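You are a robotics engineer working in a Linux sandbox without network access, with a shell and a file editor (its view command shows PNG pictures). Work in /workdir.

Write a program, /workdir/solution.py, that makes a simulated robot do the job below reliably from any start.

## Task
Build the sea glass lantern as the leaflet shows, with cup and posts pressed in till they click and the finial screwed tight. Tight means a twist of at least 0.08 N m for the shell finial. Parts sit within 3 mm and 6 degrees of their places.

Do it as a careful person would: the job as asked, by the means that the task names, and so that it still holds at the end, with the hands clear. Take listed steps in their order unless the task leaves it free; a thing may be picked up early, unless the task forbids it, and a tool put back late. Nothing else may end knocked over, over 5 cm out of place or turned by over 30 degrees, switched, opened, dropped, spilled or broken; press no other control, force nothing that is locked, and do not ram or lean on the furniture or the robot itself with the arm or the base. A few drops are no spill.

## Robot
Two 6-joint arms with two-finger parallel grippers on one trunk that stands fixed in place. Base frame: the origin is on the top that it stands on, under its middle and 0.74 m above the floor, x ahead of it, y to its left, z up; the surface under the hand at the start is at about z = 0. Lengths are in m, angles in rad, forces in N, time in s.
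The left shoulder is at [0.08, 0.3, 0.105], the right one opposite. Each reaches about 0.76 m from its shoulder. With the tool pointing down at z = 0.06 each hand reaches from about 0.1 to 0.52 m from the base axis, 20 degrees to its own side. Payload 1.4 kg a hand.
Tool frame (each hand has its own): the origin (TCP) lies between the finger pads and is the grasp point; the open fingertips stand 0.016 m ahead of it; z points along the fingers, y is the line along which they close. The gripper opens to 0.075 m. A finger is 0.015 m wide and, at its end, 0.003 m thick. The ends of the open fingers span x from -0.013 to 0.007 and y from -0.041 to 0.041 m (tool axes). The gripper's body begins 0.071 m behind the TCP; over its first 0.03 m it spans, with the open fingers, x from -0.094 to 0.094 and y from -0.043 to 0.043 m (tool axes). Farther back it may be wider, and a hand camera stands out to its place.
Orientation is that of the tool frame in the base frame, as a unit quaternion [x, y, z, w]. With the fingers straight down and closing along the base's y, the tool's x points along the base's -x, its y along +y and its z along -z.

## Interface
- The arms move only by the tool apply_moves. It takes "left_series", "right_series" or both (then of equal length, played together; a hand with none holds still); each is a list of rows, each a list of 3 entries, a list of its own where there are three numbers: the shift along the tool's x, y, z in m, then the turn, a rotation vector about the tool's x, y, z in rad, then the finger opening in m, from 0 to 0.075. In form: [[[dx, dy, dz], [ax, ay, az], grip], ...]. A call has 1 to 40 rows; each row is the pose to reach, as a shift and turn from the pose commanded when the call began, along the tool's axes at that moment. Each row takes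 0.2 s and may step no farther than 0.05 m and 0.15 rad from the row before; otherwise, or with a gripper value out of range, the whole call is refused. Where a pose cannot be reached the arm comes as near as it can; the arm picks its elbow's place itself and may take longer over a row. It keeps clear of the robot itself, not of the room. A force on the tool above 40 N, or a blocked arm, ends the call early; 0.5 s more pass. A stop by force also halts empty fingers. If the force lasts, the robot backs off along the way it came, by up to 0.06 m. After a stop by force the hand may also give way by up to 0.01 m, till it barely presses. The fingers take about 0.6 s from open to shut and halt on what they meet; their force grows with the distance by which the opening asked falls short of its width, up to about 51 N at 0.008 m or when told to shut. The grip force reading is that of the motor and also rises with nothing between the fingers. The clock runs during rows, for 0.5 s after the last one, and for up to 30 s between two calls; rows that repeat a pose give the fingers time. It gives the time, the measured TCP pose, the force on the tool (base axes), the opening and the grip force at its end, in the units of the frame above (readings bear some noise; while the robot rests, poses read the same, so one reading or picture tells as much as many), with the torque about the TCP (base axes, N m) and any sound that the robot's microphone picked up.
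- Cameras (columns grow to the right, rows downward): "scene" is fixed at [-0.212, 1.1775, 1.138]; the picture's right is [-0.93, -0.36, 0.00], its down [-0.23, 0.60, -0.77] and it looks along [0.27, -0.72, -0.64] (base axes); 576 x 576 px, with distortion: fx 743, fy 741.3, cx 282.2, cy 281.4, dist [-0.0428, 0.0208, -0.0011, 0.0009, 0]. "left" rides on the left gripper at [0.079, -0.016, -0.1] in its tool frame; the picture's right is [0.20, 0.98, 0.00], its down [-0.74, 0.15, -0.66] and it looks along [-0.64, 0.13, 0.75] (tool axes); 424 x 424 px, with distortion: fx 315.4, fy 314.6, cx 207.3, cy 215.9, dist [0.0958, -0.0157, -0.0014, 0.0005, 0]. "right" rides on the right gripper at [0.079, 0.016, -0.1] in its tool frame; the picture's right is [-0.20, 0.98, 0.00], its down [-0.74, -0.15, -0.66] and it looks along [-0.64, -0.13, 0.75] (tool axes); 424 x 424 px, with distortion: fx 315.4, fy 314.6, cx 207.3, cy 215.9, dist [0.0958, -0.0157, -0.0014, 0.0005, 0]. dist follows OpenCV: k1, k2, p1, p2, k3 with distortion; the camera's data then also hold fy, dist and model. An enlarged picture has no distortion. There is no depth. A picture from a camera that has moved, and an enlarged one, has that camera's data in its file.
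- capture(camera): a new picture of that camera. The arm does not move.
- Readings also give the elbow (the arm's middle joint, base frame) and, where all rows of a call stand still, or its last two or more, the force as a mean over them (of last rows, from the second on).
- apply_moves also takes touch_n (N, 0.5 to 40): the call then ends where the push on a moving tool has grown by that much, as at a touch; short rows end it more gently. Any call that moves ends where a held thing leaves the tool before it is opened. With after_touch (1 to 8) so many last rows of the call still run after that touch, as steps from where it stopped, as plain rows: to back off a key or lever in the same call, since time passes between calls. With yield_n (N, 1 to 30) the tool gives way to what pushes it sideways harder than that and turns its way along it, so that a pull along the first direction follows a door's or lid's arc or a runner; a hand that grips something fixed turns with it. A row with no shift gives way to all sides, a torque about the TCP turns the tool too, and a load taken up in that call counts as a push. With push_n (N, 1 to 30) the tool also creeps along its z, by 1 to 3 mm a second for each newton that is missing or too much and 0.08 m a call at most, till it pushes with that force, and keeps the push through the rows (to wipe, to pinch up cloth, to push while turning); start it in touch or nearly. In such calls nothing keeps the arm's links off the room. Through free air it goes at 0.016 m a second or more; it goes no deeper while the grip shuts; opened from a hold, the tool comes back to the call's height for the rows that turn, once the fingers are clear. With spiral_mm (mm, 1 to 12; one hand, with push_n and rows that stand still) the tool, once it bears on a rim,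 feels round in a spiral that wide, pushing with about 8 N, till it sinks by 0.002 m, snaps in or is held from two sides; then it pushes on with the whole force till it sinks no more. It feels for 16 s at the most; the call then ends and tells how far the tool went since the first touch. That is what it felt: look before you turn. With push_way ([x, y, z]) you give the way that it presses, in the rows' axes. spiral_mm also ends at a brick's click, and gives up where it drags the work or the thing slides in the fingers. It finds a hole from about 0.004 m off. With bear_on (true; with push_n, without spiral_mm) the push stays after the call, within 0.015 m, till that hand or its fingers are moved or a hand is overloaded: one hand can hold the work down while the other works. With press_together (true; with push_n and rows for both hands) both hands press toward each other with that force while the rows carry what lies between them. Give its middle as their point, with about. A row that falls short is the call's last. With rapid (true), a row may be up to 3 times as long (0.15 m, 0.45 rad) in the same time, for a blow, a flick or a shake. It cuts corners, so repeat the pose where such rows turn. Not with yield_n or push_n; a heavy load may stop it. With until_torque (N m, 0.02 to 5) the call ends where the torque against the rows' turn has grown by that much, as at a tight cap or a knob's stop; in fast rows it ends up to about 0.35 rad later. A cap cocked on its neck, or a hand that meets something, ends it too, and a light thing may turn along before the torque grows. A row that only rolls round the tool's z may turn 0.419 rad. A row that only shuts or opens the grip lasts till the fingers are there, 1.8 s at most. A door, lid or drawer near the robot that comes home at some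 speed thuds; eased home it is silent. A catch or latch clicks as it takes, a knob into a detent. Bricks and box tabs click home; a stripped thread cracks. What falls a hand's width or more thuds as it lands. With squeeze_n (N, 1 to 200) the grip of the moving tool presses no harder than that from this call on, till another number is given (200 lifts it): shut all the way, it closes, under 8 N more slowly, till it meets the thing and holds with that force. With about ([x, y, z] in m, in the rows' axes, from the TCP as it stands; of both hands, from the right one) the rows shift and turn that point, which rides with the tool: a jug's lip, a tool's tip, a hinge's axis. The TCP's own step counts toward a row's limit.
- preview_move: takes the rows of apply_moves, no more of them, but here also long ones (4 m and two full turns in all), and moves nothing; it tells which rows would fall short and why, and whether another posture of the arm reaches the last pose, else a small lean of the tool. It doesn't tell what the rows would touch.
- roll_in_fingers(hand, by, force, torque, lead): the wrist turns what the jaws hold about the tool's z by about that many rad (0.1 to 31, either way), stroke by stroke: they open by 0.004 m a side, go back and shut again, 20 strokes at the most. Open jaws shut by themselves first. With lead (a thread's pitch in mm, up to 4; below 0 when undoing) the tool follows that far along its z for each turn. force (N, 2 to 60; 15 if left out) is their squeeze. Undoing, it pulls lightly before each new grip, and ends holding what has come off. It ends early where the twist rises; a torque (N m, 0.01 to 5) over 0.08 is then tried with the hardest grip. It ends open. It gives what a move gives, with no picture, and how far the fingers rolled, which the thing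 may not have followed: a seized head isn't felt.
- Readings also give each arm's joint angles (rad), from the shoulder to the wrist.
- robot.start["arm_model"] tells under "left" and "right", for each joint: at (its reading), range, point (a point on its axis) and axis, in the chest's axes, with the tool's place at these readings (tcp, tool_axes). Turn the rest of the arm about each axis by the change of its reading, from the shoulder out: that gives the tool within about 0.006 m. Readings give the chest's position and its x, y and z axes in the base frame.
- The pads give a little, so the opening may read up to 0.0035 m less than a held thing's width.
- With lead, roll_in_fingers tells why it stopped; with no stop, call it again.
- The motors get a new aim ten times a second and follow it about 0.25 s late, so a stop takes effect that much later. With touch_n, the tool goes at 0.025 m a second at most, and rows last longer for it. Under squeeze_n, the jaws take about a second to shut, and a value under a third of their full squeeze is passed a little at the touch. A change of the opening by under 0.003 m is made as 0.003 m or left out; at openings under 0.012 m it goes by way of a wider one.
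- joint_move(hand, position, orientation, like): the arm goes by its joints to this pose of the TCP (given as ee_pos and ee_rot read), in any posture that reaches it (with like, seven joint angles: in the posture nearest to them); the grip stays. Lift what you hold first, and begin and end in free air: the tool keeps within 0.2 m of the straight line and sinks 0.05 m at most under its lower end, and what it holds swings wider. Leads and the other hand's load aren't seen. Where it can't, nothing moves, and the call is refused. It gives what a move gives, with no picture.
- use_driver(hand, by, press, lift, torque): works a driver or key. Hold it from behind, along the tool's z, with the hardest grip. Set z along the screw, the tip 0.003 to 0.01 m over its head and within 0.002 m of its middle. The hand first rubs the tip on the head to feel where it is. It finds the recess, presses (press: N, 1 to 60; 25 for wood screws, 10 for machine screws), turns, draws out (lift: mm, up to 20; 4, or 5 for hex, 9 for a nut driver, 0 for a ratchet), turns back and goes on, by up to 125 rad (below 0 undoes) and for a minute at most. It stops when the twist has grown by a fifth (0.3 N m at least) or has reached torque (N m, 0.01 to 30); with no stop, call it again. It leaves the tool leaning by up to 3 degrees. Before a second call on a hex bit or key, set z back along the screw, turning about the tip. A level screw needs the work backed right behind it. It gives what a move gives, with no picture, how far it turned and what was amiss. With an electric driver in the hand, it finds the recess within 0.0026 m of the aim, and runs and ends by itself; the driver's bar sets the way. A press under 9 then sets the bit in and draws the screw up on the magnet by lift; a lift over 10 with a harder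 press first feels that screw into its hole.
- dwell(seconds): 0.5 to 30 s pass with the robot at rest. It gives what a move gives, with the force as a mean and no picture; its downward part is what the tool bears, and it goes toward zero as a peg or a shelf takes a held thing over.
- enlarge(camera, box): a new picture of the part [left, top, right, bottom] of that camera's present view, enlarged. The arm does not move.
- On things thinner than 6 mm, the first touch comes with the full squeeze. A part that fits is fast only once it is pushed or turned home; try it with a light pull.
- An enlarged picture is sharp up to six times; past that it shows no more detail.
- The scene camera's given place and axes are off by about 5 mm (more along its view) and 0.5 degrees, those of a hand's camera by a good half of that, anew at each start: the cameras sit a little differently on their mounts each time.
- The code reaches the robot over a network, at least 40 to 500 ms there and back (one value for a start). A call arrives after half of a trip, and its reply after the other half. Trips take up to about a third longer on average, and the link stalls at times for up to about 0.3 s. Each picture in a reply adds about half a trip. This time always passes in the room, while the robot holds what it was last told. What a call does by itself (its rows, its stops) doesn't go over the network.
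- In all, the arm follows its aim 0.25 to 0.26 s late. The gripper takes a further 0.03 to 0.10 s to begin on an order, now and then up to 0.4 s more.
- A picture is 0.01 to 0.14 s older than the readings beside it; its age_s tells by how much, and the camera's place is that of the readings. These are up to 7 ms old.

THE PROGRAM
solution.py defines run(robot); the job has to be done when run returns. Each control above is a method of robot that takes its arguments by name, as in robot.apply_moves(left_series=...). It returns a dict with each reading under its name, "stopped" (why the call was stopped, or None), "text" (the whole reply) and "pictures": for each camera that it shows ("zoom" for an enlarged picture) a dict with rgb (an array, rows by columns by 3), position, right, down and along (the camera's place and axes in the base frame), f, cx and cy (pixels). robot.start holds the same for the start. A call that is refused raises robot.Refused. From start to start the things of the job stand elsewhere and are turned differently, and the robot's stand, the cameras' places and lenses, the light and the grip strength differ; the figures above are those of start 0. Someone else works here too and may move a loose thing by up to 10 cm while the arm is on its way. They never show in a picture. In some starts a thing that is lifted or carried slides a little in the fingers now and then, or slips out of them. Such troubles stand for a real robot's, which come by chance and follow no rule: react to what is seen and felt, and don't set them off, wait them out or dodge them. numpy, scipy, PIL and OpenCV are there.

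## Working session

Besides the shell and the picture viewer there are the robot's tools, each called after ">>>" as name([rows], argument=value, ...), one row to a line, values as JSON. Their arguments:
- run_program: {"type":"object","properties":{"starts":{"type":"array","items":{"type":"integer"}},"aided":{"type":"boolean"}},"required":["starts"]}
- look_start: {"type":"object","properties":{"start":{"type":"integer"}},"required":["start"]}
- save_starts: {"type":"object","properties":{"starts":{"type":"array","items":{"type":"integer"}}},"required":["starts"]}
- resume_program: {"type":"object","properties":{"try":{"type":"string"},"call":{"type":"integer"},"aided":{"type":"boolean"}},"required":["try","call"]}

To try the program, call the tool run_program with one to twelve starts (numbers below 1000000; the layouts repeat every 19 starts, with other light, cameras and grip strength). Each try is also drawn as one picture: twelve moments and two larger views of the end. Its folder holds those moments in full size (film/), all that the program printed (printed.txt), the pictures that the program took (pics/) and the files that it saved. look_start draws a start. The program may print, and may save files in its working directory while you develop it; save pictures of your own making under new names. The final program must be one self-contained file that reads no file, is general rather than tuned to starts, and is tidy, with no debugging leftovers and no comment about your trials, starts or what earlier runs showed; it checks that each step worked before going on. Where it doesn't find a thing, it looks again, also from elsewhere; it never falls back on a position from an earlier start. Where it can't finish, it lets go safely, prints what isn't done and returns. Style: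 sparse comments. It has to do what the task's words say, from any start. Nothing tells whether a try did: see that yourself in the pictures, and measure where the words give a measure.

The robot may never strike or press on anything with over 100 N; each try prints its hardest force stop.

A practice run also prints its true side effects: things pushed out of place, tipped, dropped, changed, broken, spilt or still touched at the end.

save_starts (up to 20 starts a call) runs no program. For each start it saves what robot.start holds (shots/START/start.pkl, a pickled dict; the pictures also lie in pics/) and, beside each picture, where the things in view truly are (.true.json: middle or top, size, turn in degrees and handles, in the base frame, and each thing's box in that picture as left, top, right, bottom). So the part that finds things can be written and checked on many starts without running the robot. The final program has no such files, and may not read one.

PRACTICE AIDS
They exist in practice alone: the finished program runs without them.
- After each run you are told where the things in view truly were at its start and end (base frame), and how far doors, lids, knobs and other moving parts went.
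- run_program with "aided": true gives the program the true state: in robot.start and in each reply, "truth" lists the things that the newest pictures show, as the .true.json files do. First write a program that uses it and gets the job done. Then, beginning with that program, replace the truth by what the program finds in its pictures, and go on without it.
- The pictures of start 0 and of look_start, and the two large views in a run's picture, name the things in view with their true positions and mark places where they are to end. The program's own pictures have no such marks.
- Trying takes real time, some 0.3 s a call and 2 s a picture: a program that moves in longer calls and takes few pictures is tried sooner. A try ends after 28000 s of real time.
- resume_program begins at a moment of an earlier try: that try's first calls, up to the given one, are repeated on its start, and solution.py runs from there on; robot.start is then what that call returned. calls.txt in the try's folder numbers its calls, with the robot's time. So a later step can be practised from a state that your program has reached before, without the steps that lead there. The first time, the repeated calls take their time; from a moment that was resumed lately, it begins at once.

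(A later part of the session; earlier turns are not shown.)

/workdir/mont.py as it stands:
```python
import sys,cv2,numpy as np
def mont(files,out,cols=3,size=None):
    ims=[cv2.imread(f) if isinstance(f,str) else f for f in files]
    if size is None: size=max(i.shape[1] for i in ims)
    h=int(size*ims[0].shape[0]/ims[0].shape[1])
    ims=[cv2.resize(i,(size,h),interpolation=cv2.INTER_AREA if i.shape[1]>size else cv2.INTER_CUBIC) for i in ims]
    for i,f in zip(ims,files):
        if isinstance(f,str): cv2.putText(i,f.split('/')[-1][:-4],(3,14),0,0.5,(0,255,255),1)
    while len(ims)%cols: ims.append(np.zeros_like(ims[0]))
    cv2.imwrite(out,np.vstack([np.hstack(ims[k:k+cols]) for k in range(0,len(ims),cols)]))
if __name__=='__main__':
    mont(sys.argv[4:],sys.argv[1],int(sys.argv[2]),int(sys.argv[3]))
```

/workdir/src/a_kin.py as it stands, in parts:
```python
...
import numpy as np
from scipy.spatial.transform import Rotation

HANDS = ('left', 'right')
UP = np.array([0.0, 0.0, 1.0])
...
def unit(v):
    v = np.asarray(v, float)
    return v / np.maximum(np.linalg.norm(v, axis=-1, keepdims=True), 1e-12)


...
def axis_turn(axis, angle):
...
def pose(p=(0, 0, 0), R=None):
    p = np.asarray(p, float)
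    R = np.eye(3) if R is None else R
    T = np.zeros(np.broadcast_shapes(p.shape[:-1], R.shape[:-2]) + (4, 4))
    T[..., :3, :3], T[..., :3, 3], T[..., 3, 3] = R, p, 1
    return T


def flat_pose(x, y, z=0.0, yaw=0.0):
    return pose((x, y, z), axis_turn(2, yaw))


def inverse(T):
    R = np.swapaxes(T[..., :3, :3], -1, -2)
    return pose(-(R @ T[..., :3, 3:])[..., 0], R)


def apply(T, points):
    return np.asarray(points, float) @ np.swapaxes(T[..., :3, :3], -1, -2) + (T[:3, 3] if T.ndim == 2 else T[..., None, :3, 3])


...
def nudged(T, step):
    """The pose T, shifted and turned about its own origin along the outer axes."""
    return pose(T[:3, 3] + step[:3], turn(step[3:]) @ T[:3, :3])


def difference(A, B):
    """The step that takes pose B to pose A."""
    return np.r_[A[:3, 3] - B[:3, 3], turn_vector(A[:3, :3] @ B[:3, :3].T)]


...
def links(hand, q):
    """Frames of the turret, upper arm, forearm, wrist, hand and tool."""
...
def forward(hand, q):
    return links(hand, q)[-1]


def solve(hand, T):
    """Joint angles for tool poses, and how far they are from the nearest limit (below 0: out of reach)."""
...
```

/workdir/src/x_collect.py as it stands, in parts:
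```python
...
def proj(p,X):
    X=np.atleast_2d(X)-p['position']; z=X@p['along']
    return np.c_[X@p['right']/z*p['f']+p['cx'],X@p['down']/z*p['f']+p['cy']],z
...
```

```bash
cd /workdir; ls runs; grep -v "^shot" runs/004_start1/printed.txt; grep "^shot" runs/004_start1/printed.txt | head -8; ls -la --time-style=full-iso runs/*_start[14]/log.pkl runs/*_start[14]/solution.py
```

```text
002_start1
003_start1
004_start1
004_start4
left 107
right 83
shot 0 scene  0.7s ['stopped', 'text', 'taken', 'truth', 'pictures']
shot 1 scene base 0.5s ['stopped', 'text', '4.21 times; it has an f, cx and cy of its own', 'truth', 'pictures']
shot 2 left base 0.5s ['stopped', 'text', 'taken', 'truth', 'pictures']
shot 3 left base 0.4s ['stopped', 'text', 'taken', 'truth', 'pictures']
shot 4 left base 0.6s ['stopped', 'text', 'taken', 'truth', 'pictures']
shot 5 left base 0.4s ['stopped', 'text', 'taken', 'truth', 'pictures']
shot 6 left base 0.3s ['stopped', 'text', '2.12 times; it has an f, cx and cy of its own', 'truth', 'pictures']
shot 7 scene hand left 0.4s ['stopped', 'text', '1.99 times; it has an f, cx and cy of its own', 'truth', 'pictures']
-rw-r--r-- 1 agent agent      594 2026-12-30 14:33:27.505047706 +0000 runs/002_start1/solution.py
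-rw-r--r-- 1 agent agent     1501 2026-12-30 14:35:23.622127524 +0000 runs/003_start1/solution.py
-rw-r--r-- 1 agent agent 38984449 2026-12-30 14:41:33.576558823 +0000 runs/004_start1/log.pkl
-rw-r--r-- 1 agent agent     9609 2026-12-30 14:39:21.150398108 +0000 runs/004_start1/solution.py
-rw-r--r-- 1 agent agent 38984449 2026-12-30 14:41:34.928558888 +0000 runs/004_start4/log.pkl
-rw-r--r-- 1 agent agent     9609 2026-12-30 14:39:21.036755459 +0000 runs/004_start4/solution.py
```

```bash
cd /workdir; cat > vw.py <<'E'
import sys,pickle,cv2
from mont import mont
log=pickle.load(open(sys.argv[1],'rb'))[0]
ims=[]
for i in sys.argv[4:]:
    im=log[int(i)]['pic']['rgb'][...,::-1].copy(); cv2.putText(im,i,(3,14),0,0.5,(0,255,255),1); ims.append(im)
mont(ims,'pics/v.png',int(sys.argv[2]),int(sys.argv[3]))
E
python3 vw.py runs/004_start1/log.pkl 4 424 2 3 4 5 6 8 32 33 34 35 36 38; cp pics/v.png pics/v2.png; python3 vw.py runs/004_start1/log.pkl 3 576 7 19 37 43 49 61; df -h . | tail -1
```

```text
/dev/vda        252G  1.6G   80G   2% /
```

View /workdir/pics/v2.png

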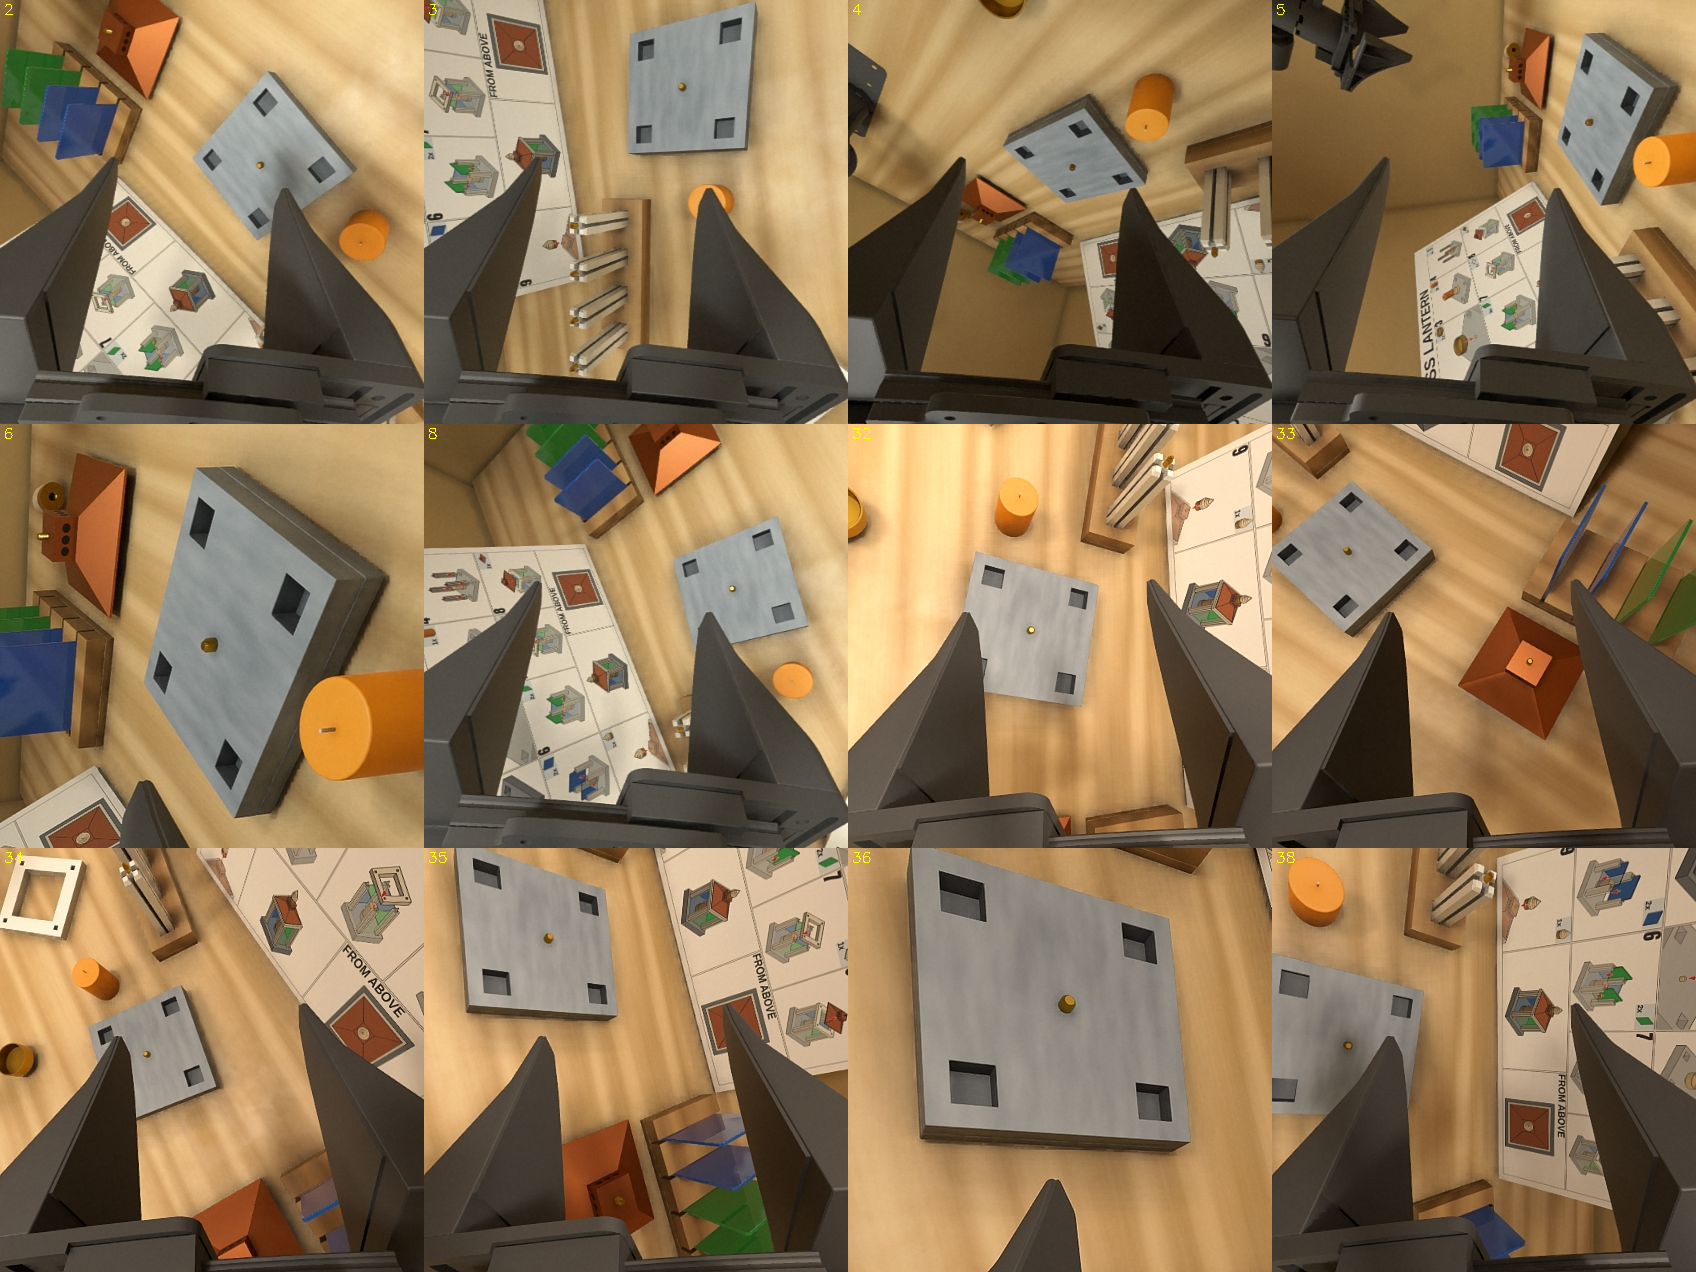

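View /workdir/pics/v.png

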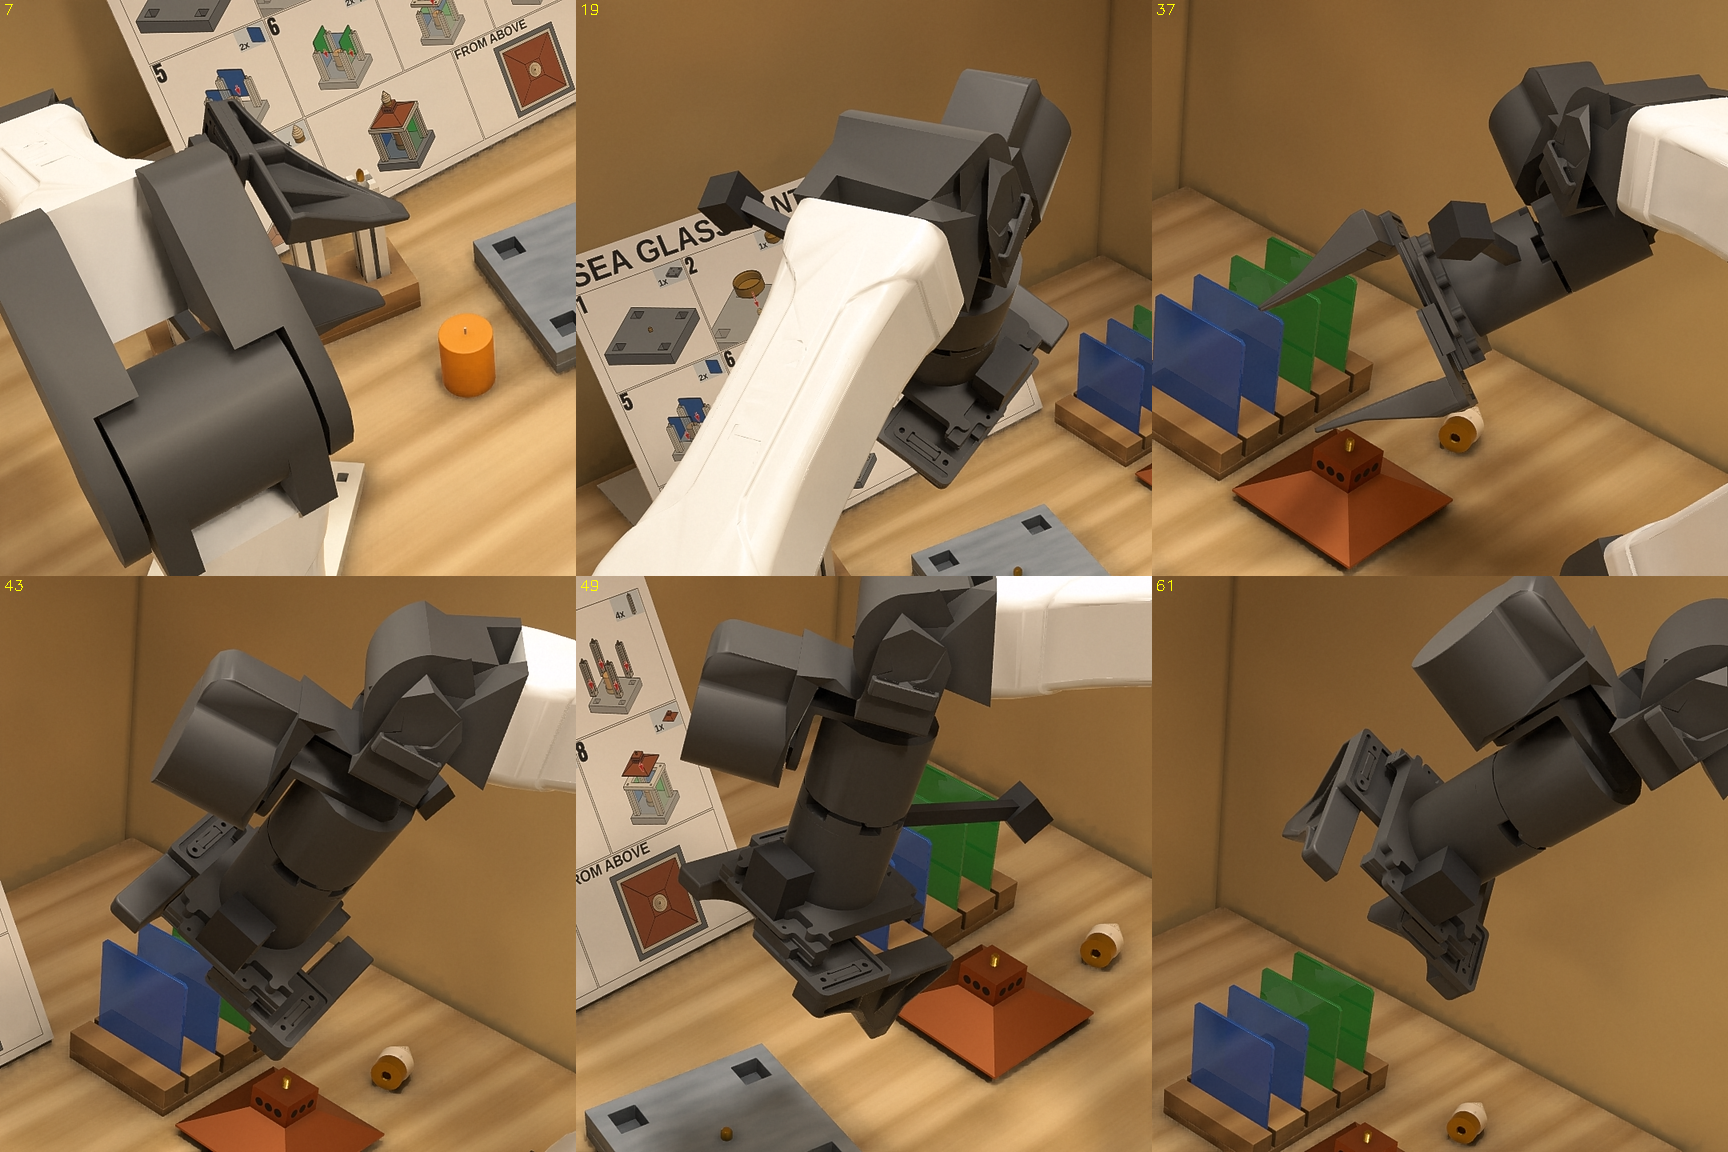

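```bash
cd /workdir; cat > src/b_shape.py <<'E'


# ---------------------------------------------------------------- shapes

class Solid:
    """A convex solid, given by its corners."""

    def __init__(self, corners):
        self.corners = np.array(corners, float)
        planes = ConvexHull(self.corners).equations
        self.planes = planes[np.unique(planes.round(5) + 0.0, axis=0, return_index=True)[1]]
        self.middle = (self.corners.min(0) + self.corners.max(0)) / 2
        self.radius = np.linalg.norm(self.corners - self.middle, axis=1).max()

    def distance(self, points):
        return (points @ self.planes[:, :3].T + self.planes[:, 3]).max(-1)

    def hides(self, points, eye, grow):
        """Which of the points the solid hides from the eye."""
        rays = eye - points
        along = np.clip(((self.middle - points) * rays).sum(1) / (rays * rays).sum(1), 0, 1)
        near = np.linalg.norm(points + along[:, None] * rays - self.middle, axis=1) < self.radius + 2 * abs(grow)
        if near.any():
            height = points[near] @ self.planes[:, :3].T + self.planes[:, 3] - grow
            slope = rays[near] @ self.planes[:, :3].T
            at = -height / np.where(np.abs(slope) < 1e-12, 1e-12, slope)
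            enter = np.where(slope <= -1e-12, at, 0).max(1)
            leave = np.where(slope > -1e-12, at, 1).min(1)
            near[near] = np.maximum(enter, 0) < np.minimum(leave, 1)
        return near


def box(x, y, z):
    return Solid(list(itertools.product(x, y, z)))


def square(half, z, x=0.0, y=0.0):
    return np.array([(x + a * half, y + b * half, z) for a, b in ((1, 1), (-1, 1), (-1, -1), (1, -1))])


def circle(radius, z, n=16):
    a = np.arange(n) * 2 * math.pi / n
    return np.c_[radius * np.cos(a), radius * np.sin(a), np.full(n, z)]


def loop(points):
    return list(zip(points, np.roll(points, -1, 0)))


def quarters(points):
    return [np.asarray(points, float) @ axis_turn(2, k * math.pi / 2).T for k in range(4)]


class Shape:
    """Solids that hide and collide, and the edges that show in a picture."""

    def __init__(self, solids, edges=(), rings=(), cones=(), period=math.pi / 2):
        self.solids, self.cones, self.period = list(solids), list(cones), period
        self.edges = np.array(list(edges) + [e for r, z in rings for e in loop(circle(r * 1.001, z, 48))]).reshape(-1, 2, 3)
        self.corners = np.vstack([s.corners for s in self.solids])
        self.middle = (self.corners.min(0) + self.corners.max(0)) / 2
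        self.radius = np.linalg.norm(self.corners - self.middle, axis=1).max()

    def edges_from(self, eye):
        """The edges, with the outlines that the round walls have from this eye."""
        outlines = []
        for r0, z0, r1, z1 in self.cones:
            cosine = (r0 + (r1 - r0) * (eye[2] - z0) / (z1 - z0)) / max(math.hypot(*eye[:2]), 1e-6)
            if abs(cosine) < 1:
                for a in math.atan2(eye[1], eye[0]) + np.array([-1, 1]) * math.acos(cosine):
                    outlines.append([(r * math.cos(a), r * math.sin(a), z) for r, z in ((r0, z0), (r1, z1))])
        return np.vstack([self.edges, np.reshape(outlines, (-1, 2, 3))])

    def hides(self, points, eye, grow=-0.0002):
        hidden = np.zeros(len(points), bool)
        for solid in self.solids:
            hidden |= solid.hides(points, eye, grow)
        return hidden

    def distance(self, points):
        return np.min([s.distance(points) for s in self.solids], 0)
E
sed -i 's/^from scipy.spatial.transform import Rotation/from scipy.spatial import ConvexHull\nfrom scipy.spatial.transform import Rotation/' src/a_kin.py
cat > dev.py <<'E'
import pickle,sys,time
for f in ('a_kin','b_shape'): exec(open(f'/workdir/src/{f}.py').read())
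np.set_printoptions(precision=4,suppress=True,linewidth=170)
from mont import mont
class Pic:
    def __init__(s,d):
        rgb=d['rgb']; s.f,s.cx,s.cy=d['f'],d['cx'],d['cy']
        if 'dist' in d:
            K=np.array([[s.f,0,s.cx],[0,d['fy'],s.cy],[0,0,1]]); K2=K.copy(); K2[1,1]=s.f
            m=cv2.initUndistortRectifyMap(K,np.asarray(d['dist'],float),None,K2,rgb.shape[1::-1],cv2.CV_32FC1)
            rgb=cv2.remap(rgb,m[0],m[1],cv2.INTER_CUBIC,borderMode=cv2.BORDER_REPLICATE)
        s.rgb=rgb; u,_,v=np.linalg.svd(np.array([d['right'],d['down'],d['along']]).T); s.T=pose(d['position'],u@v); s.T0=s.T.copy()
        s.tone=cv2.GaussianBlur(np.sqrt(rgb.astype(np.float32)+4),(0,0),0.7)
    def project(s,X):
        c=apply(inverse(s.T),X); return c[...,:2]/c[...,2:]*s.f+[s.cx,s.cy]
def samples(p,shape,T,gap=6,others=()):
    eye=apply(inverse(T),p.T[:3,3]); E=shape.edges_from(eye); uv=p.project(apply(T,E)); L=np.linalg.norm(uv[:,1]-uv[:,0],axis=1)
    n=np.clip(np.round(L/gap),1,80).astype(int); k=np.repeat(np.arange(len(E)),n); t=np.concatenate([(np.arange(m)+.5)/m for m in n])
    X=E[k,0]+(E[k,1]-E[k,0])*t[:,None]; d=unit(uv[k,1]-uv[k,0]); u=p.project(apply(T,X))
    ok=~shape.hides(X,eye)&(u>3).all(1)&(u<p.rgb.shape[0]-4).all(1)
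    for sh,To in others: ok&=~sh.hides(apply(inverse(To)@T,X),apply(inverse(To),p.T[:3,3]))
    return X[ok],u[ok],np.c_[-d[:,1],d[:,0]][ok],k[ok],t[ok]
def profiles(p,u,n,L):
    s=np.arange(-L-1,L+2); d=np.c_[n[:,1],-n[:,0]]; acc=0
    for a in (-1.5,0,1.5):
        m=(u[:,None]+s[None,:,None]*n[:,None]+a*d[:,None]).astype(np.float32)
        acc=acc+cv2.remap(p.tone,m[...,0],m[...,1],cv2.INTER_LINEAR,borderMode=cv2.BORDER_REPLICATE)/3
    return np.linalg.norm(acc[:,2:]-acc[:,:-2],axis=2)/2
def peaks(g,K=4):
    L=g.shape[1]//2; a,b,c=g[:,:-2],g[:,1:-1],g[:,2:]; st=np.where((b>a)&(b>=c),b,0)
    i=np.argsort(-st,1)[:,:K]; tk=lambda x:np.take_along_axis(x,i,1)
    a,b,c,st=tk(a),tk(b),tk(c),tk(st)
    return i+1-L+np.clip(0.5*(a-c)/np.minimum(a-2*b+c,-1e-6),-.5,.5),st
def sat(g): return g*g/(g*g+0.3**2)
def draw(p,items,scale=1,color=(0,0,255),box=None):
    im=cv2.resize(p.rgb[...,::-1],None,fx=scale,fy=scale,interpolation=cv2.INTER_CUBIC)
    for sh,T in items:
        u=samples(p,sh,T,gap=3 if scale>1 else 4)[1]
        for x in (u+.5)*scale-.5: cv2.circle(im,(int(round(x[0]*16)),int(round(x[1]*16))),10,color,-1,cv2.LINE_AA,4)
    return im
def fit_cam(p,items,stages=((10,4),(6,2),(3,1),(3,.7)),sig=(0.02,0.1)):
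    for L,s in stages:
        XX=[];U=[];N=[]
        for sh,T in items:
            X,u,n,_,_=samples(p,sh,T); XX.append(apply(T,X));U.append(u);N.append(n)
        X,u,n=map(np.vstack,(XX,U,N)); off,st=peaks(profiles(p,u,n,L))
        for it in range(6):
            v=p.project(X); r=off-((v-u)*n).sum(1)[:,None]
            w=sat(st)*np.exp(-r*r/2/s/s); w=w/(w.sum(1,keepdims=True)+0.1); W=w.sum(1); e=(w*r).sum(1)/(W+1e-9)
            c=apply(inverse(p.T),X); g=np.c_[n,-(n*c[:,:2]).sum(1)/c[:,2]]*(p.f/c[:,2:])@p.T[:3,:3].T
            J=-np.c_[g,np.cross(X-p.T[:3,3],g)]; P=np.diag(np.repeat(1/np.array(sig)**2,3))
            H=J.T@(J*W[:,None])/s/s+P
            p.T=nudged(p.T,np.linalg.solve(H,J.T@(W*e)/s/s-P@difference(p.T,p.T0)))
    return (W>0.5).mean(),np.sqrt((W*e*e).sum()/W.sum()),H
def coarse(p,sh,T,L=50,rolls=(0,),scales=(1,)):
    best=(-1,)
    X,u0,n,_,_=samples(p,sh,T,gap=5); c=u0.mean(0)
    gx=cv2.Sobel(p.tone,-1,1,0,scale=1/8);gy=cv2.Sobel(p.tone,-1,0,1,scale=1/8)
    maps=[np.pad(cv2.GaussianBlur(cv2.dilate(sat(np.linalg.norm(gx*np.cos(a)+gy*np.sin(a),axis=2))*(np.linalg.norm(gx*np.cos(a)+gy*np.sin(a),axis=2)>2*np.linalg.norm(-gx*np.sin(a)+gy*np.cos(a),axis=2)),np.ones((3,3))),(0,0),1),L+40) for a in np.arange(8)*np.pi/8]
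    k=np.round(np.arctan2(n[:,1],n[:,0])/np.pi*8).astype(int)%8
    for ro in rolls:
      for sc in scales:
        u=(u0-c)@axis_turn(2,ro)[:2,:2].T*sc+c
        acc=sum(maps[kk][y+40:y+2*L+41,x+40:x+2*L+41] for (x,y),kk in zip(np.round(u).astype(int),k))/len(u)
        j=np.unravel_index(acc.argmax(),acc.shape)
        if acc.max()>best[0]: best=(acc.max(),u+[j[1]-L,j[0]-L])
    Xw=apply(T,X)
    for it in range(5):
        cc=apply(inverse(p.T),Xw); e=(best[1]-p.project(Xw)).T.ravel(); Js=[]
        for n in ((1,0),(0,1)):
            n=np.tile(n,(len(Xw),1)); g=np.c_[n,-(n*cc[:,:2]).sum(1)/cc[:,2]]*(p.f/cc[:,2:])@p.T[:3,:3].T; Js.append(-np.c_[g,np.cross(Xw-p.T[:3,3],g)])
        J=np.vstack(Js); P=np.diag(np.repeat(1/np.array([0.01,0.05])**2,3))
        p.T=nudged(p.T,np.linalg.solve(J.T@J/400+P,J.T@e/400-P@difference(p.T,p.T0)))
    return best[0]
def base_shape(H=0.024,a=0.05,w=0.0105,D=0.012):
    edges=loop(square(0.07,H))+list(zip(square(0.07,H),square(0.07,0)))
    for c in square(a,H): edges+=loop(square(w,H,c[0],c[1]))
    return Shape([box((-.07,.07),(-.07,.07),(0,H))],edges)
E
cat > t_pnp.py <<'E'
exec(open('dev.py').read())
for run in ('004_start1','004_start4'):
    log,truth=pickle.load(open(f'runs/{run}/log.pkl','rb')); b=[t for t in truth if t['name']=='lantern base'][0]
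    T=flat_pose(*b['centre'][:2],0,np.radians(b['yaw'])); sh=base_shape(H=0.022,a=0.047); ims=[]
    for i,l in enumerate(log):
        if l['tag']!='base': continue
        p=Pic(l['pic']); sc=coarse(p,sh,T,60,np.radians([-4,-2,0,2,4]),(0.96,1,1.04)); r=fit_cam(p,[(sh,T)]); d=difference(p.T,p.T0)
        if i<12 or l['zoom']: print(i,l['cam'],'%.2f %.2f %.2f'%(sc,r[0],r[1]),np.round(d[:3]*1000,1),np.round(np.degrees(d[3:]),2))
        if l['zoom']: ims.append(draw(p,[(sh,T)]))
    mont(ims[:6],'pics/v.png',3,560); break
E
python3 t_pnp.py
```

```text
1 scene 0.75 0.68 0.53 [11.1  3.8 -4.5] [ 0.11 -0.13 -0.36]
2 left 0.86 0.95 0.49 [-2.2 -0.7 -2.9] [ 1.54 -0.2   1.38]
3 left 0.88 1.00 0.48 [-2.  -2.4 -2.7] [0.98 0.24 1.24]
4 left 0.90 0.98 0.37 [0.6 6.  0.4] [ 1.44 -0.55  1.28]
5 left 0.89 1.00 0.35 [-2.7  4.8 -3.5] [ 2.04  0.87 -0.76]
6 left 0.75 0.92 0.58 [-3.6  4.7 -4. ] [ 1.95  0.77 -0.7 ]
8 left 0.78 0.90 0.47 [ 0.9 -6.4  1.5] [2.   0.66 1.48]
9 left 0.89 0.96 0.49 [2.7 5.8 2. ] [ 1.65 -0.72  1.16]
10 left 0.51 0.59 0.42 [-8.8  1.2 16.3] [ 1.54 -1.21  1.69]
11 left 0.83 0.92 0.43 [-0.6 -3.5 -1.3] [1.01 1.5  0.79]
12 left 0.74 0.77 0.67 [-2.8 -3.  -0.6] [1.   1.22 0.88]
18 left 0.75 0.78 0.65 [-2.1 -0.6  8.8] [ 0.81 -0.98  1.46]
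24 left 0.86 0.87 0.67 [-2.3  5.3 -1.6] [ 0.49 -1.01  1.23]
30 left 0.88 0.92 0.56 [2.7 6.3 3.8] [ 1.32 -0.02  0.85]
36 right 0.76 0.79 0.66 [ 8.3  3.1 -7.4] [ 1.8   2.75 -1.48]
42 right 0.73 0.71 0.59 [-0.6 -1.8 -7.5] [-1.16  1.49 -2.11]
48 right 0.79 0.83 0.60 [-2.6 -2.6 -6.6] [-1.65  1.24 -2.42]
54 right 0.71 0.70 0.58 [ 16.2  -3.1 -11.3] [ 1.28  3.98 -1.55]
60 right 0.70 0.64 0.62 [ 7.7 -1.1 -9.3] [-0.58  3.03 -1.44]
```

View /workdir/pics/v.png

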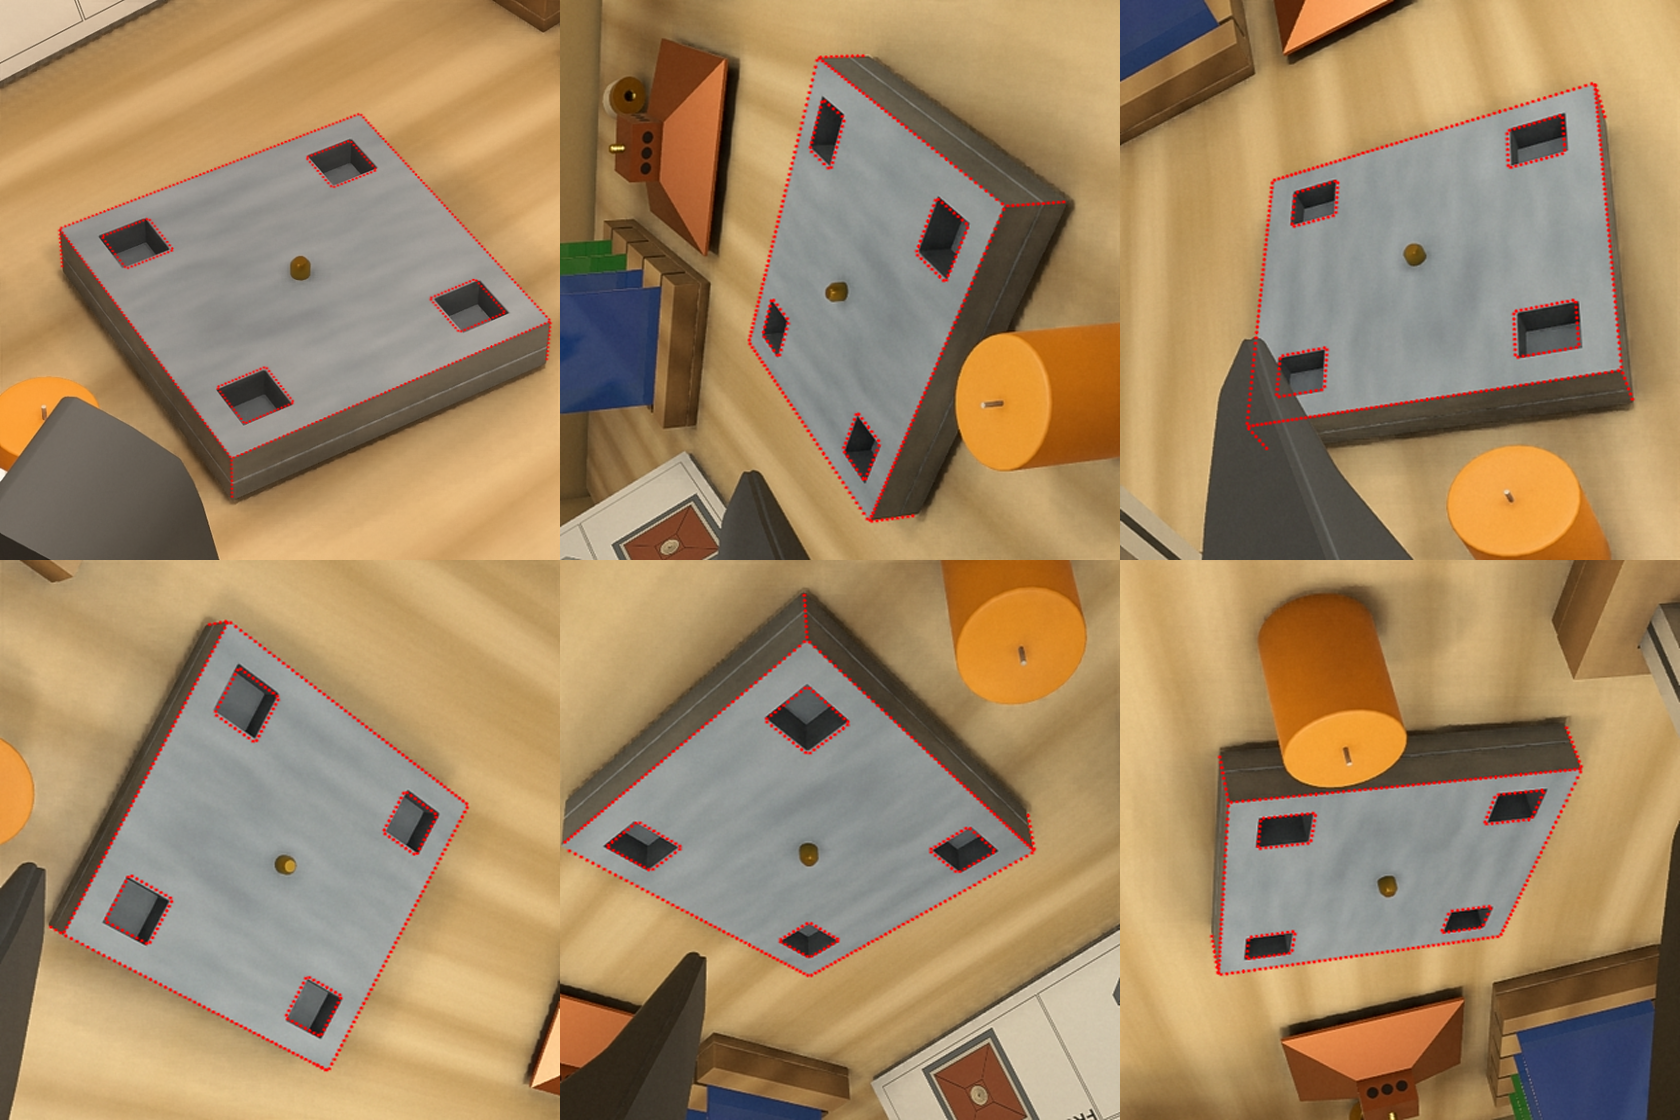

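```bash
cd /workdir; cat >> dev.py <<'E'
def fit_params(make,par,obs,free,stages=((4,1.5),(3,1),(3,.7),(3,.6)),quiet=False):
    """obs: list of (Pic,[T...]); each picture's camera is free"""
    par=dict(par)
    for L,s in stages:
        data=[]; sh=make(**par)
        for p,Ts in obs:
            for T in Ts:
                X,u,n,k,t=samples(p,sh,T,gap=4,others=[(sh,o) for o in Ts if o is not T])
                if len(X): data.append((p,T,u,n,k,t)+peaks(profiles(p,u,n,L)))
        for it in range(3):
            shs=[make(**par)]+[make(**{**par,f:par[f]+1e-5}) for f in free]; m=len(free); idx={id(p):m+6*i for i,(p,_) in enumerate(obs)}
            H=np.eye(m+6*len(obs))*1/0.003**2; b=np.zeros(len(H)); ee=[]
            for p,_ in obs: i=idx[id(p)]; H[i:i+6,i:i+6]=np.diag(np.repeat(1/np.array([0.02,0.05])**2,3))
            for p,T,u,n,k,t,off,st in data:
                eye=apply(inverse(T),p.T[:3,3]); Xs=[]
                for h in shs: E=h.edges_from(eye); kk=np.minimum(k,len(E)-1); Xs.append(apply(T,E[kk,0]+(E[kk,1]-E[kk,0])*t[:,None]))
                X=Xs[0]; v=p.project(X); r=off-((v-u)*n).sum(1)[:,None]
                w=sat(st)*np.exp(-r*r/2/s/s); w=w/(w.sum(1,keepdims=True)+0.1); W=w.sum(1); e=(w*r).sum(1)/(W+1e-9)
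                c=apply(inverse(p.T),X); g=np.c_[n,-(n*c[:,:2]).sum(1)/c[:,2]]*(p.f/c[:,2:])@p.T[:3,:3].T
                J=np.c_[np.array([((x-X)*g).sum(1)/1e-5 for x in Xs[1:]]).T.reshape(len(X),m),-np.c_[g,np.cross(X-p.T[:3,3],g)]]
                ii=np.r_[np.arange(m),idx[id(p)]+np.arange(6)]; H[np.ix_(ii,ii)]+=J.T@(J*W[:,None])/s/s; b[ii]+=J.T@(W*e)/s/s; ee.append(((W*e*e).sum(),W.sum(),len(W)))
            d=np.linalg.solve(H,b)
            for f,x in zip(free,d): par[f]+=x
            for p,_ in obs: i=idx[id(p)]; p.T=nudged(p.T,d[i:i+6])
    sd=np.sqrt(np.diag(np.linalg.inv(H))); ee=np.sum(ee,0)
    if not quiet: print('rms %.2f inl %.2f'%((ee[0]/ee[1])**.5,ee[1]/ee[2]),' '.join('%s=%.2f(%.2f)'%(f,par[f]*1000,x*1000) for f,x in zip(free,sd)))
    return par
E
cat > t_pnp.py <<'E'
exec(open('dev.py').read())
def mk(H,a,w,D,pr,pz,tr):
    edges=loop(square(0.07,H))+list(zip(square(0.07,H),square(0.07,0)))+loop(square(0.07,0))
    for c in square(a,H): edges+=loop(square(w,H,c[0],c[1]))+loop(square(w,H-D,c[0],c[1]))+list(zip(square(w,H,c[0],c[1]),square(w,H-D,c[0],c[1])))
    sol=[box((-.07,.07),(-.07,.07),(0,H-D))]
    for lo,hi in((-.07,-a-w),(-a+w,a-w),(a+w,.07)): sol+=[box((lo,hi),(-.07,.07),(0,H)),box((-.07,.07),(lo,hi),(0,H))]
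    sol.append(Solid(np.vstack([circle(pr,H),circle(pr,pz),circle(tr,0.033)])))
    return Shape(sol,edges,rings=[(pr,H),(tr,0.033)],cones=[(pr,H,pr,pz),(pr,pz,tr,0.033)])
par=dict(H=0.022,a=0.047,w=0.0105,D=0.012,pr=0.004,pz=0.03,tr=0.0025)
out={}
for run in ('004_start1','004_start4'):
    log,truth=pickle.load(open(f'runs/{run}/log.pkl','rb')); b=[t for t in truth if t['name']=='lantern base'][0]
    T=flat_pose(*b['centre'][:2],0,np.radians(b['yaw'])); sh=base_shape(H=0.022,a=0.0475); obs=[]; pics=[]
    for i,l in enumerate(log):
        if l['tag']!='base': continue
        p=Pic(l['pic']); sc=coarse(p,sh,T,60,np.radians([-4,-2,0,2,4]),(0.96,1,1.04)); r=fit_cam(p,[(sh,T)]); pics.append((l,p))
        if l['zoom'] and r[0]>0.6: obs.append((p,[T]))
    par=fit_params(mk,par,obs,list(par)); par=fit_params(mk,par,obs,list(par))
    sh=base_shape(H=par['H'],a=par['a'],w=par['w']); out[run]=[]
    for l,p in pics:
        r=fit_cam(p,[(sh,T)],stages=((4,1.5),(3,1),(3,.7)))
        if r[0]>0.7: out[run].append(dict(cam=l['cam'],q=l['q'],cmd=l['cmd'],T=p.T,T0=p.T0,H=r[2],zoom=l['zoom'],rms=r[1],inl=r[0],base=T))
    print(len(out[run]),len(pics),np.round([o['rms'] for o in out[run]],2))
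pickle.dump(out,open('pnp.pkl','wb'))
E
python3 t_pnp.py
cat > t_cal.py <<'E'
exec(open('dev.py').read())
from scipy.optimize import least_squares
out=pickle.load(open('pnp.pkl','rb'))
def campose(h):
    s=1 if h=='left' else -1
    al=unit([-0.643,0.133*s,0.754]); ri=unit([0.203*s,0.979,0]); ri=unit(ri-al*(ri@al)); dn=np.cross(al,ri)
    return pose([0.0786,-0.0162*s,-0.0992],np.array([ri,dn,al]).T)
def grav(h,q):
    F=links(h,q); ms=[(1.2,F[1][:3,3]*.4+F[2][:3,3]*.6,1),(0.9,(F[2][:3,3]+F[3][:3,3])/2,2),(0.45,apply(F[3],[0.05,0,-0.05]),3),(0.9,apply(F[5],[-0.044,0,-0.10]),5)]
    ax=[UP,F[1][:3,1],F[2][:3,1],F[3][:3,1],F[4][:3,0],F[4][:3,2]]; pt=[f[:3,3] for f in F[:5]]+[F[4][:3,3]]
    return np.array([sum(np.cross(c-pt[j],-UP*9.81*m)@ax[j] for m,c,k in ms if k>=j) for j in range(6)])
for run,obs in out.items():
  for h in HANDS:
    o=[x for x in obs if x['cam']==h and not x['zoom']]
    prev=[o[0]]+o[:-1]
    dirs=[np.sign(a['q'][h]-b['q'][h]) for a,b in zip(o,prev)]
    for mode in ('off','off+grav','off+grav+sgn','off+grav+dir'):
        def pred(x,a,dr):
            q=a['q'][h]; g=grav(h,q); dq=x[:6].copy()
            if 'grav' in mode: dq+=x[15:21]*g
            if 'sgn' in mode: dq+=x[21:27]*np.tanh(g/0.05)
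            if 'dir' in mode: dq+=x[21:27]*dr
            B=a['base']; B2=nudged(B,np.r_[x[12:14],0,0,0,x[14]])
            return B@inverse(B2)@forward(h,q+dq)@campose(h)@nudged(np.eye(4),x[6:12])
        def res(x):
            r=[]
            for a,dr in zip(o,dirs):
                C=np.linalg.inv(a['H'])+np.diag([0.0005**2]*3+[0.002**2]*3)
                r.append(np.linalg.solve(np.linalg.cholesky(C),difference(pred(x,a,dr),a['T'])))
            return np.r_[np.concatenate(r),x[:6]/0.05,x[6:9]/0.003,x[9:12]/0.006,x[12:14]/0.0004,x[14]/0.006,x[15:21]/0.02,x[21:]/0.02]
        s=least_squares(res,np.zeros(27),loss='soft_l1',f_scale=2); x=s.x
        # error where it matters: at the base
        e=np.array([apply(pred(x,a,dr)@inverse(a['T']),a['base'][:3,3])-a['base'][:3,3] for a,dr in zip(o,dirs)]); d=np.array([difference(pred(x,a,dr),a['T']) for a,dr in zip(o,dirs)])
        print(run,h,mode,len(o),'cost %.0f'%s.cost,'at base mm',np.round(np.sqrt((e**2).mean(0))*1000,1),'rot',np.round(np.degrees(np.median(abs(d[:,3:]),0)),2))
        print('    off',np.round(np.degrees(x[:6]),2),'cam',np.round(x[6:9]*1000,1),np.round(np.degrees(x[9:12]),2),'k',np.round(np.degrees(x[15:21]),2),'b',np.round(np.degrees(x[21:]),2))
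E
python3 t_cal.py
```

```text
rms 0.27 inl 0.76 H=23.27(0.03) a=48.09(0.01) w=10.49(0.01) D=13.37(0.03) pr=3.71(0.02) pz=27.06(0.42) tr=2.57(0.03)
rms 0.27 inl 0.77 H=23.31(0.03) a=48.09(0.01) w=10.49(0.01) D=13.37(0.03) pr=3.71(0.02) pz=28.22(0.46) tr=2.52(0.03)
50 51 [0.16 0.13 0.14 0.23 0.19 0.24 0.25 0.19 0.24 0.18 0.13 0.19 0.19 0.12 0.14 0.24 0.23 0.23 0.15 0.15 0.12 0.14 0.22 0.22 0.22 0.27 0.09 0.25 0.11 0.13 0.25 0.17 0.3
 0.2  0.17 0.15 0.18 0.17 0.13 0.15 0.12 0.17 0.2  0.22 0.16 0.19 0.1  0.18 0.25 0.23]
rms 0.34 inl 0.76 H=24.13(0.04) a=48.12(0.01) w=10.53(0.01) D=13.41(0.05) pr=3.73(0.02) pz=29.07(0.61) tr=2.60(0.02)
rms 0.33 inl 0.76 H=25.00(0.04) a=48.14(0.01) w=10.53(0.01) D=13.47(0.05) pr=3.74(0.02) pz=29.98(0.48) tr=2.48(0.02)
47 51 [0.21 0.16 0.13 0.25 0.19 0.18 0.22 0.14 0.12 0.28 0.24 0.33 0.23 0.26 0.27 0.26 0.15 0.16 0.29 0.2  0.24 0.13 0.16 0.25 0.27 0.26 0.27 0.29 0.26 0.22 0.22 0.32 0.3
 0.29 0.17 0.23 0.24 0.28 0.24 0.23 0.25 0.33 0.39 0.32 0.22 0.24 0.22]
004_start1 left off 19 cost 60 at base mm [1.2 1.2 1.3] rot [0.14 0.13 0.19]
    off [-0.39  0.03  0.47 -0.3   1.74  1.  ] cam [ 2.9 -0.1 -7.7] [-0.17  0.08 -0.04] k [0. 0. 0. 0. 0. 0.] b [0. 0. 0. 0. 0. 0.]
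004_start1 left off+grav 19 cost 40 at base mm [0.9 1.  1.1] rot [0.13 0.1  0.16]
    off [-0.27 -0.68 -0.61 -0.27  1.53  1.  ] cam [ 2.8 -0.5 -6.7] [-0.06  0.09 -0.03] k [0.   0.1  0.21 0.27 0.86 0.  ] b [0. 0. 0. 0. 0. 0.]
004_start1 left off+grav+sgn 19 cost 35 at base mm [0.9 1.  1. ] rot [0.11 0.08 0.14]
    off [-0.31 -0.84 -0.23 -0.73  1.59  1.04] cam [ 2.9 -0.4 -6.8] [-0.07  0.07 -0.05] k [ 0.    0.07  0.15  0.33  0.41 -0.  ] b [ 0.    0.28 -0.04  0.37  0.11  0.  ]
004_start1 left off+grav+dir 19 cost 31 at base mm [0.6 0.8 1.1] rot [0.16 0.09 0.12]
    off [-0.34 -0.64 -0.78 -0.36  1.56  1.09] cam [ 2.8 -0.2 -7. ] [-0.04  0.08 -0.04] k [0.   0.1  0.26 0.22 0.92 0.  ] b [-0.1  -0.07 -0.06 -0.    0.04 -0.  ]
004_start1 right off 20 cost 66 at base mm [1.3 1.  0.6] rot [0.12 0.08 0.13]
    off [-0.59  0.03  0.35  2.04 -0.44 -1.42] cam [-0.6 -2.4  5.2] [-0.11  0.05  0.1 ] k [0. 0. 0. 0. 0. 0.] b [0. 0. 0. 0. 0. 0.]
004_start1 right off+grav 20 cost 62 at base mm [0.9 1.3 0.7] rot [0.17 0.11 0.12]
    off [-0.61  0.18  0.09  1.89 -0.49 -1.49] cam [-0.6 -2.9  5.9] [-0.11  0.06  0.1 ] k [ 0.   -0.03  0.01  0.34  0.06  0.  ] b [0. 0. 0. 0. 0. 0.]
004_start1 right off+grav+sgn 20 cost 60 at base mm [0.8 1.3 0.6] rot [0.17 0.13 0.13]
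    off [-0.58  0.17  0.08  1.61 -0.49 -1.49] cam [-0.6 -2.8  5.7] [-0.09  0.05  0.1 ] k [-0.   -0.03  0.01  0.37 -0.35 -0.  ] b [-0.   -0.02  0.01  0.25  0.18  0.  ]
004_start1 right off+grav+dir 20 cost 46 at base mm [0.9 1.2 0.7] rot [0.19 0.18 0.06]
    off [-0.75  0.5  -0.01  2.14 -0.4  -1.35] cam [-0.7 -3.8  6.8] [-0.15  0.05  0.1 ] k [-0.   -0.05 -0.06  0.26  0.3  -0.  ] b [-0.16 -0.02  0.05 -0.05  0.02  0.04]
004_start4 left off 18 cost 46 at base mm [0.8 0.8 1.4] rot [0.09 0.13 0.11]
    off [-1.27 -0.49  0.35 -1.57  1.46 -1.21] cam [ 0.5  2.2 -3.5] [-0.11  0.13  0.12] k [0. 0. 0. 0. 0. 0.] b [0. 0. 0. 0. 0. 0.]
004_start4 left off+grav 18 cost 38 at base mm [1.  0.8 1.2] rot [0.11 0.12 0.1 ]
    off [-1.16 -1.11 -0.06 -1.57  1.29 -1.13] cam [ 0.4  1.7 -2.5] [-0.01  0.12  0.11] k [0.   0.07 0.09 0.24 0.68 0.  ] b [0. 0. 0. 0. 0. 0.]
004_start4 left off+grav+sgn 18 cost 33 at base mm [1.1 0.8 0.7] rot [0.12 0.09 0.1 ]
    off [-1.19 -1.29  0.01 -1.39  1.31 -1.13] cam [ 0.5  1.7 -2.7] [-0.03  0.12  0.11] k [-0.    0.05  0.07  0.32  0.57 -0.  ] b [ 0.    0.34  0.   -0.24  0.02  0.  ]
004_start4 left off+grav+dir 18 cost 29 at base mm [0.8 0.8 0.9] rot [0.09 0.09 0.06]
    off [-1.15 -1.03  0.49 -1.51  1.26 -1.14] cam [ 0.4  1.5 -2.7] [-0.05  0.11  0.1 ] k [ 0.    0.08 -0.05  0.22  0.95  0.  ] b [-0.1  -0.    0.06 -0.01  0.02 -0.07]
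004_start4 right off 19 cost 66 at base mm [0.7 0.9 1.1] rot [0.23 0.27 0.17]
    off [-0.31 -0.11  0.62 -0.59  0.85 -0.6 ] cam [ 2.3  2.3 -5.8] [-0.05 -0.22 -0.27] k [0. 0. 0. 0. 0. 0.] b [0. 0. 0. 0. 0. 0.]
004_start4 right off+grav 19 cost 59 at base mm [0.6 0.9 1. ] rot [0.2  0.25 0.17]
    off [-0.32 -0.5   0.97 -0.72  0.85 -0.62] cam [ 2.4  2.5 -6.2] [-0.05 -0.22 -0.28] k [-0.    0.09 -0.04  0.15  0.09  0.  ] b [0. 0. 0. 0. 0. 0.]
004_start4 right off+grav+sgn 19 cost 59 at base mm [0.6 0.9 1. ] rot [0.19 0.24 0.17]
    off [-0.32 -0.43  0.84 -0.62  0.85 -0.62] cam [ 2.4  2.5 -6.2] [-0.06 -0.22 -0.28] k [-0.    0.09 -0.04  0.15  0.16  0.  ] b [ 0.   -0.07  0.13 -0.1  -0.02  0.  ]
004_start4 right off+grav+dir 19 cost 45 at base mm [0.6 0.7 0.8] rot [0.16 0.29 0.13]
    off [-0.25 -0.23  0.5  -0.63  0.8  -0.69] cam [ 2.4  2.1 -6.2] [-0.09 -0.22 -0.28] k [-0.    0.02  0.04  0.1   0.33  0.  ] b [-0.12  0.05 -0.11 -0.07  0.01 -0.05]
```

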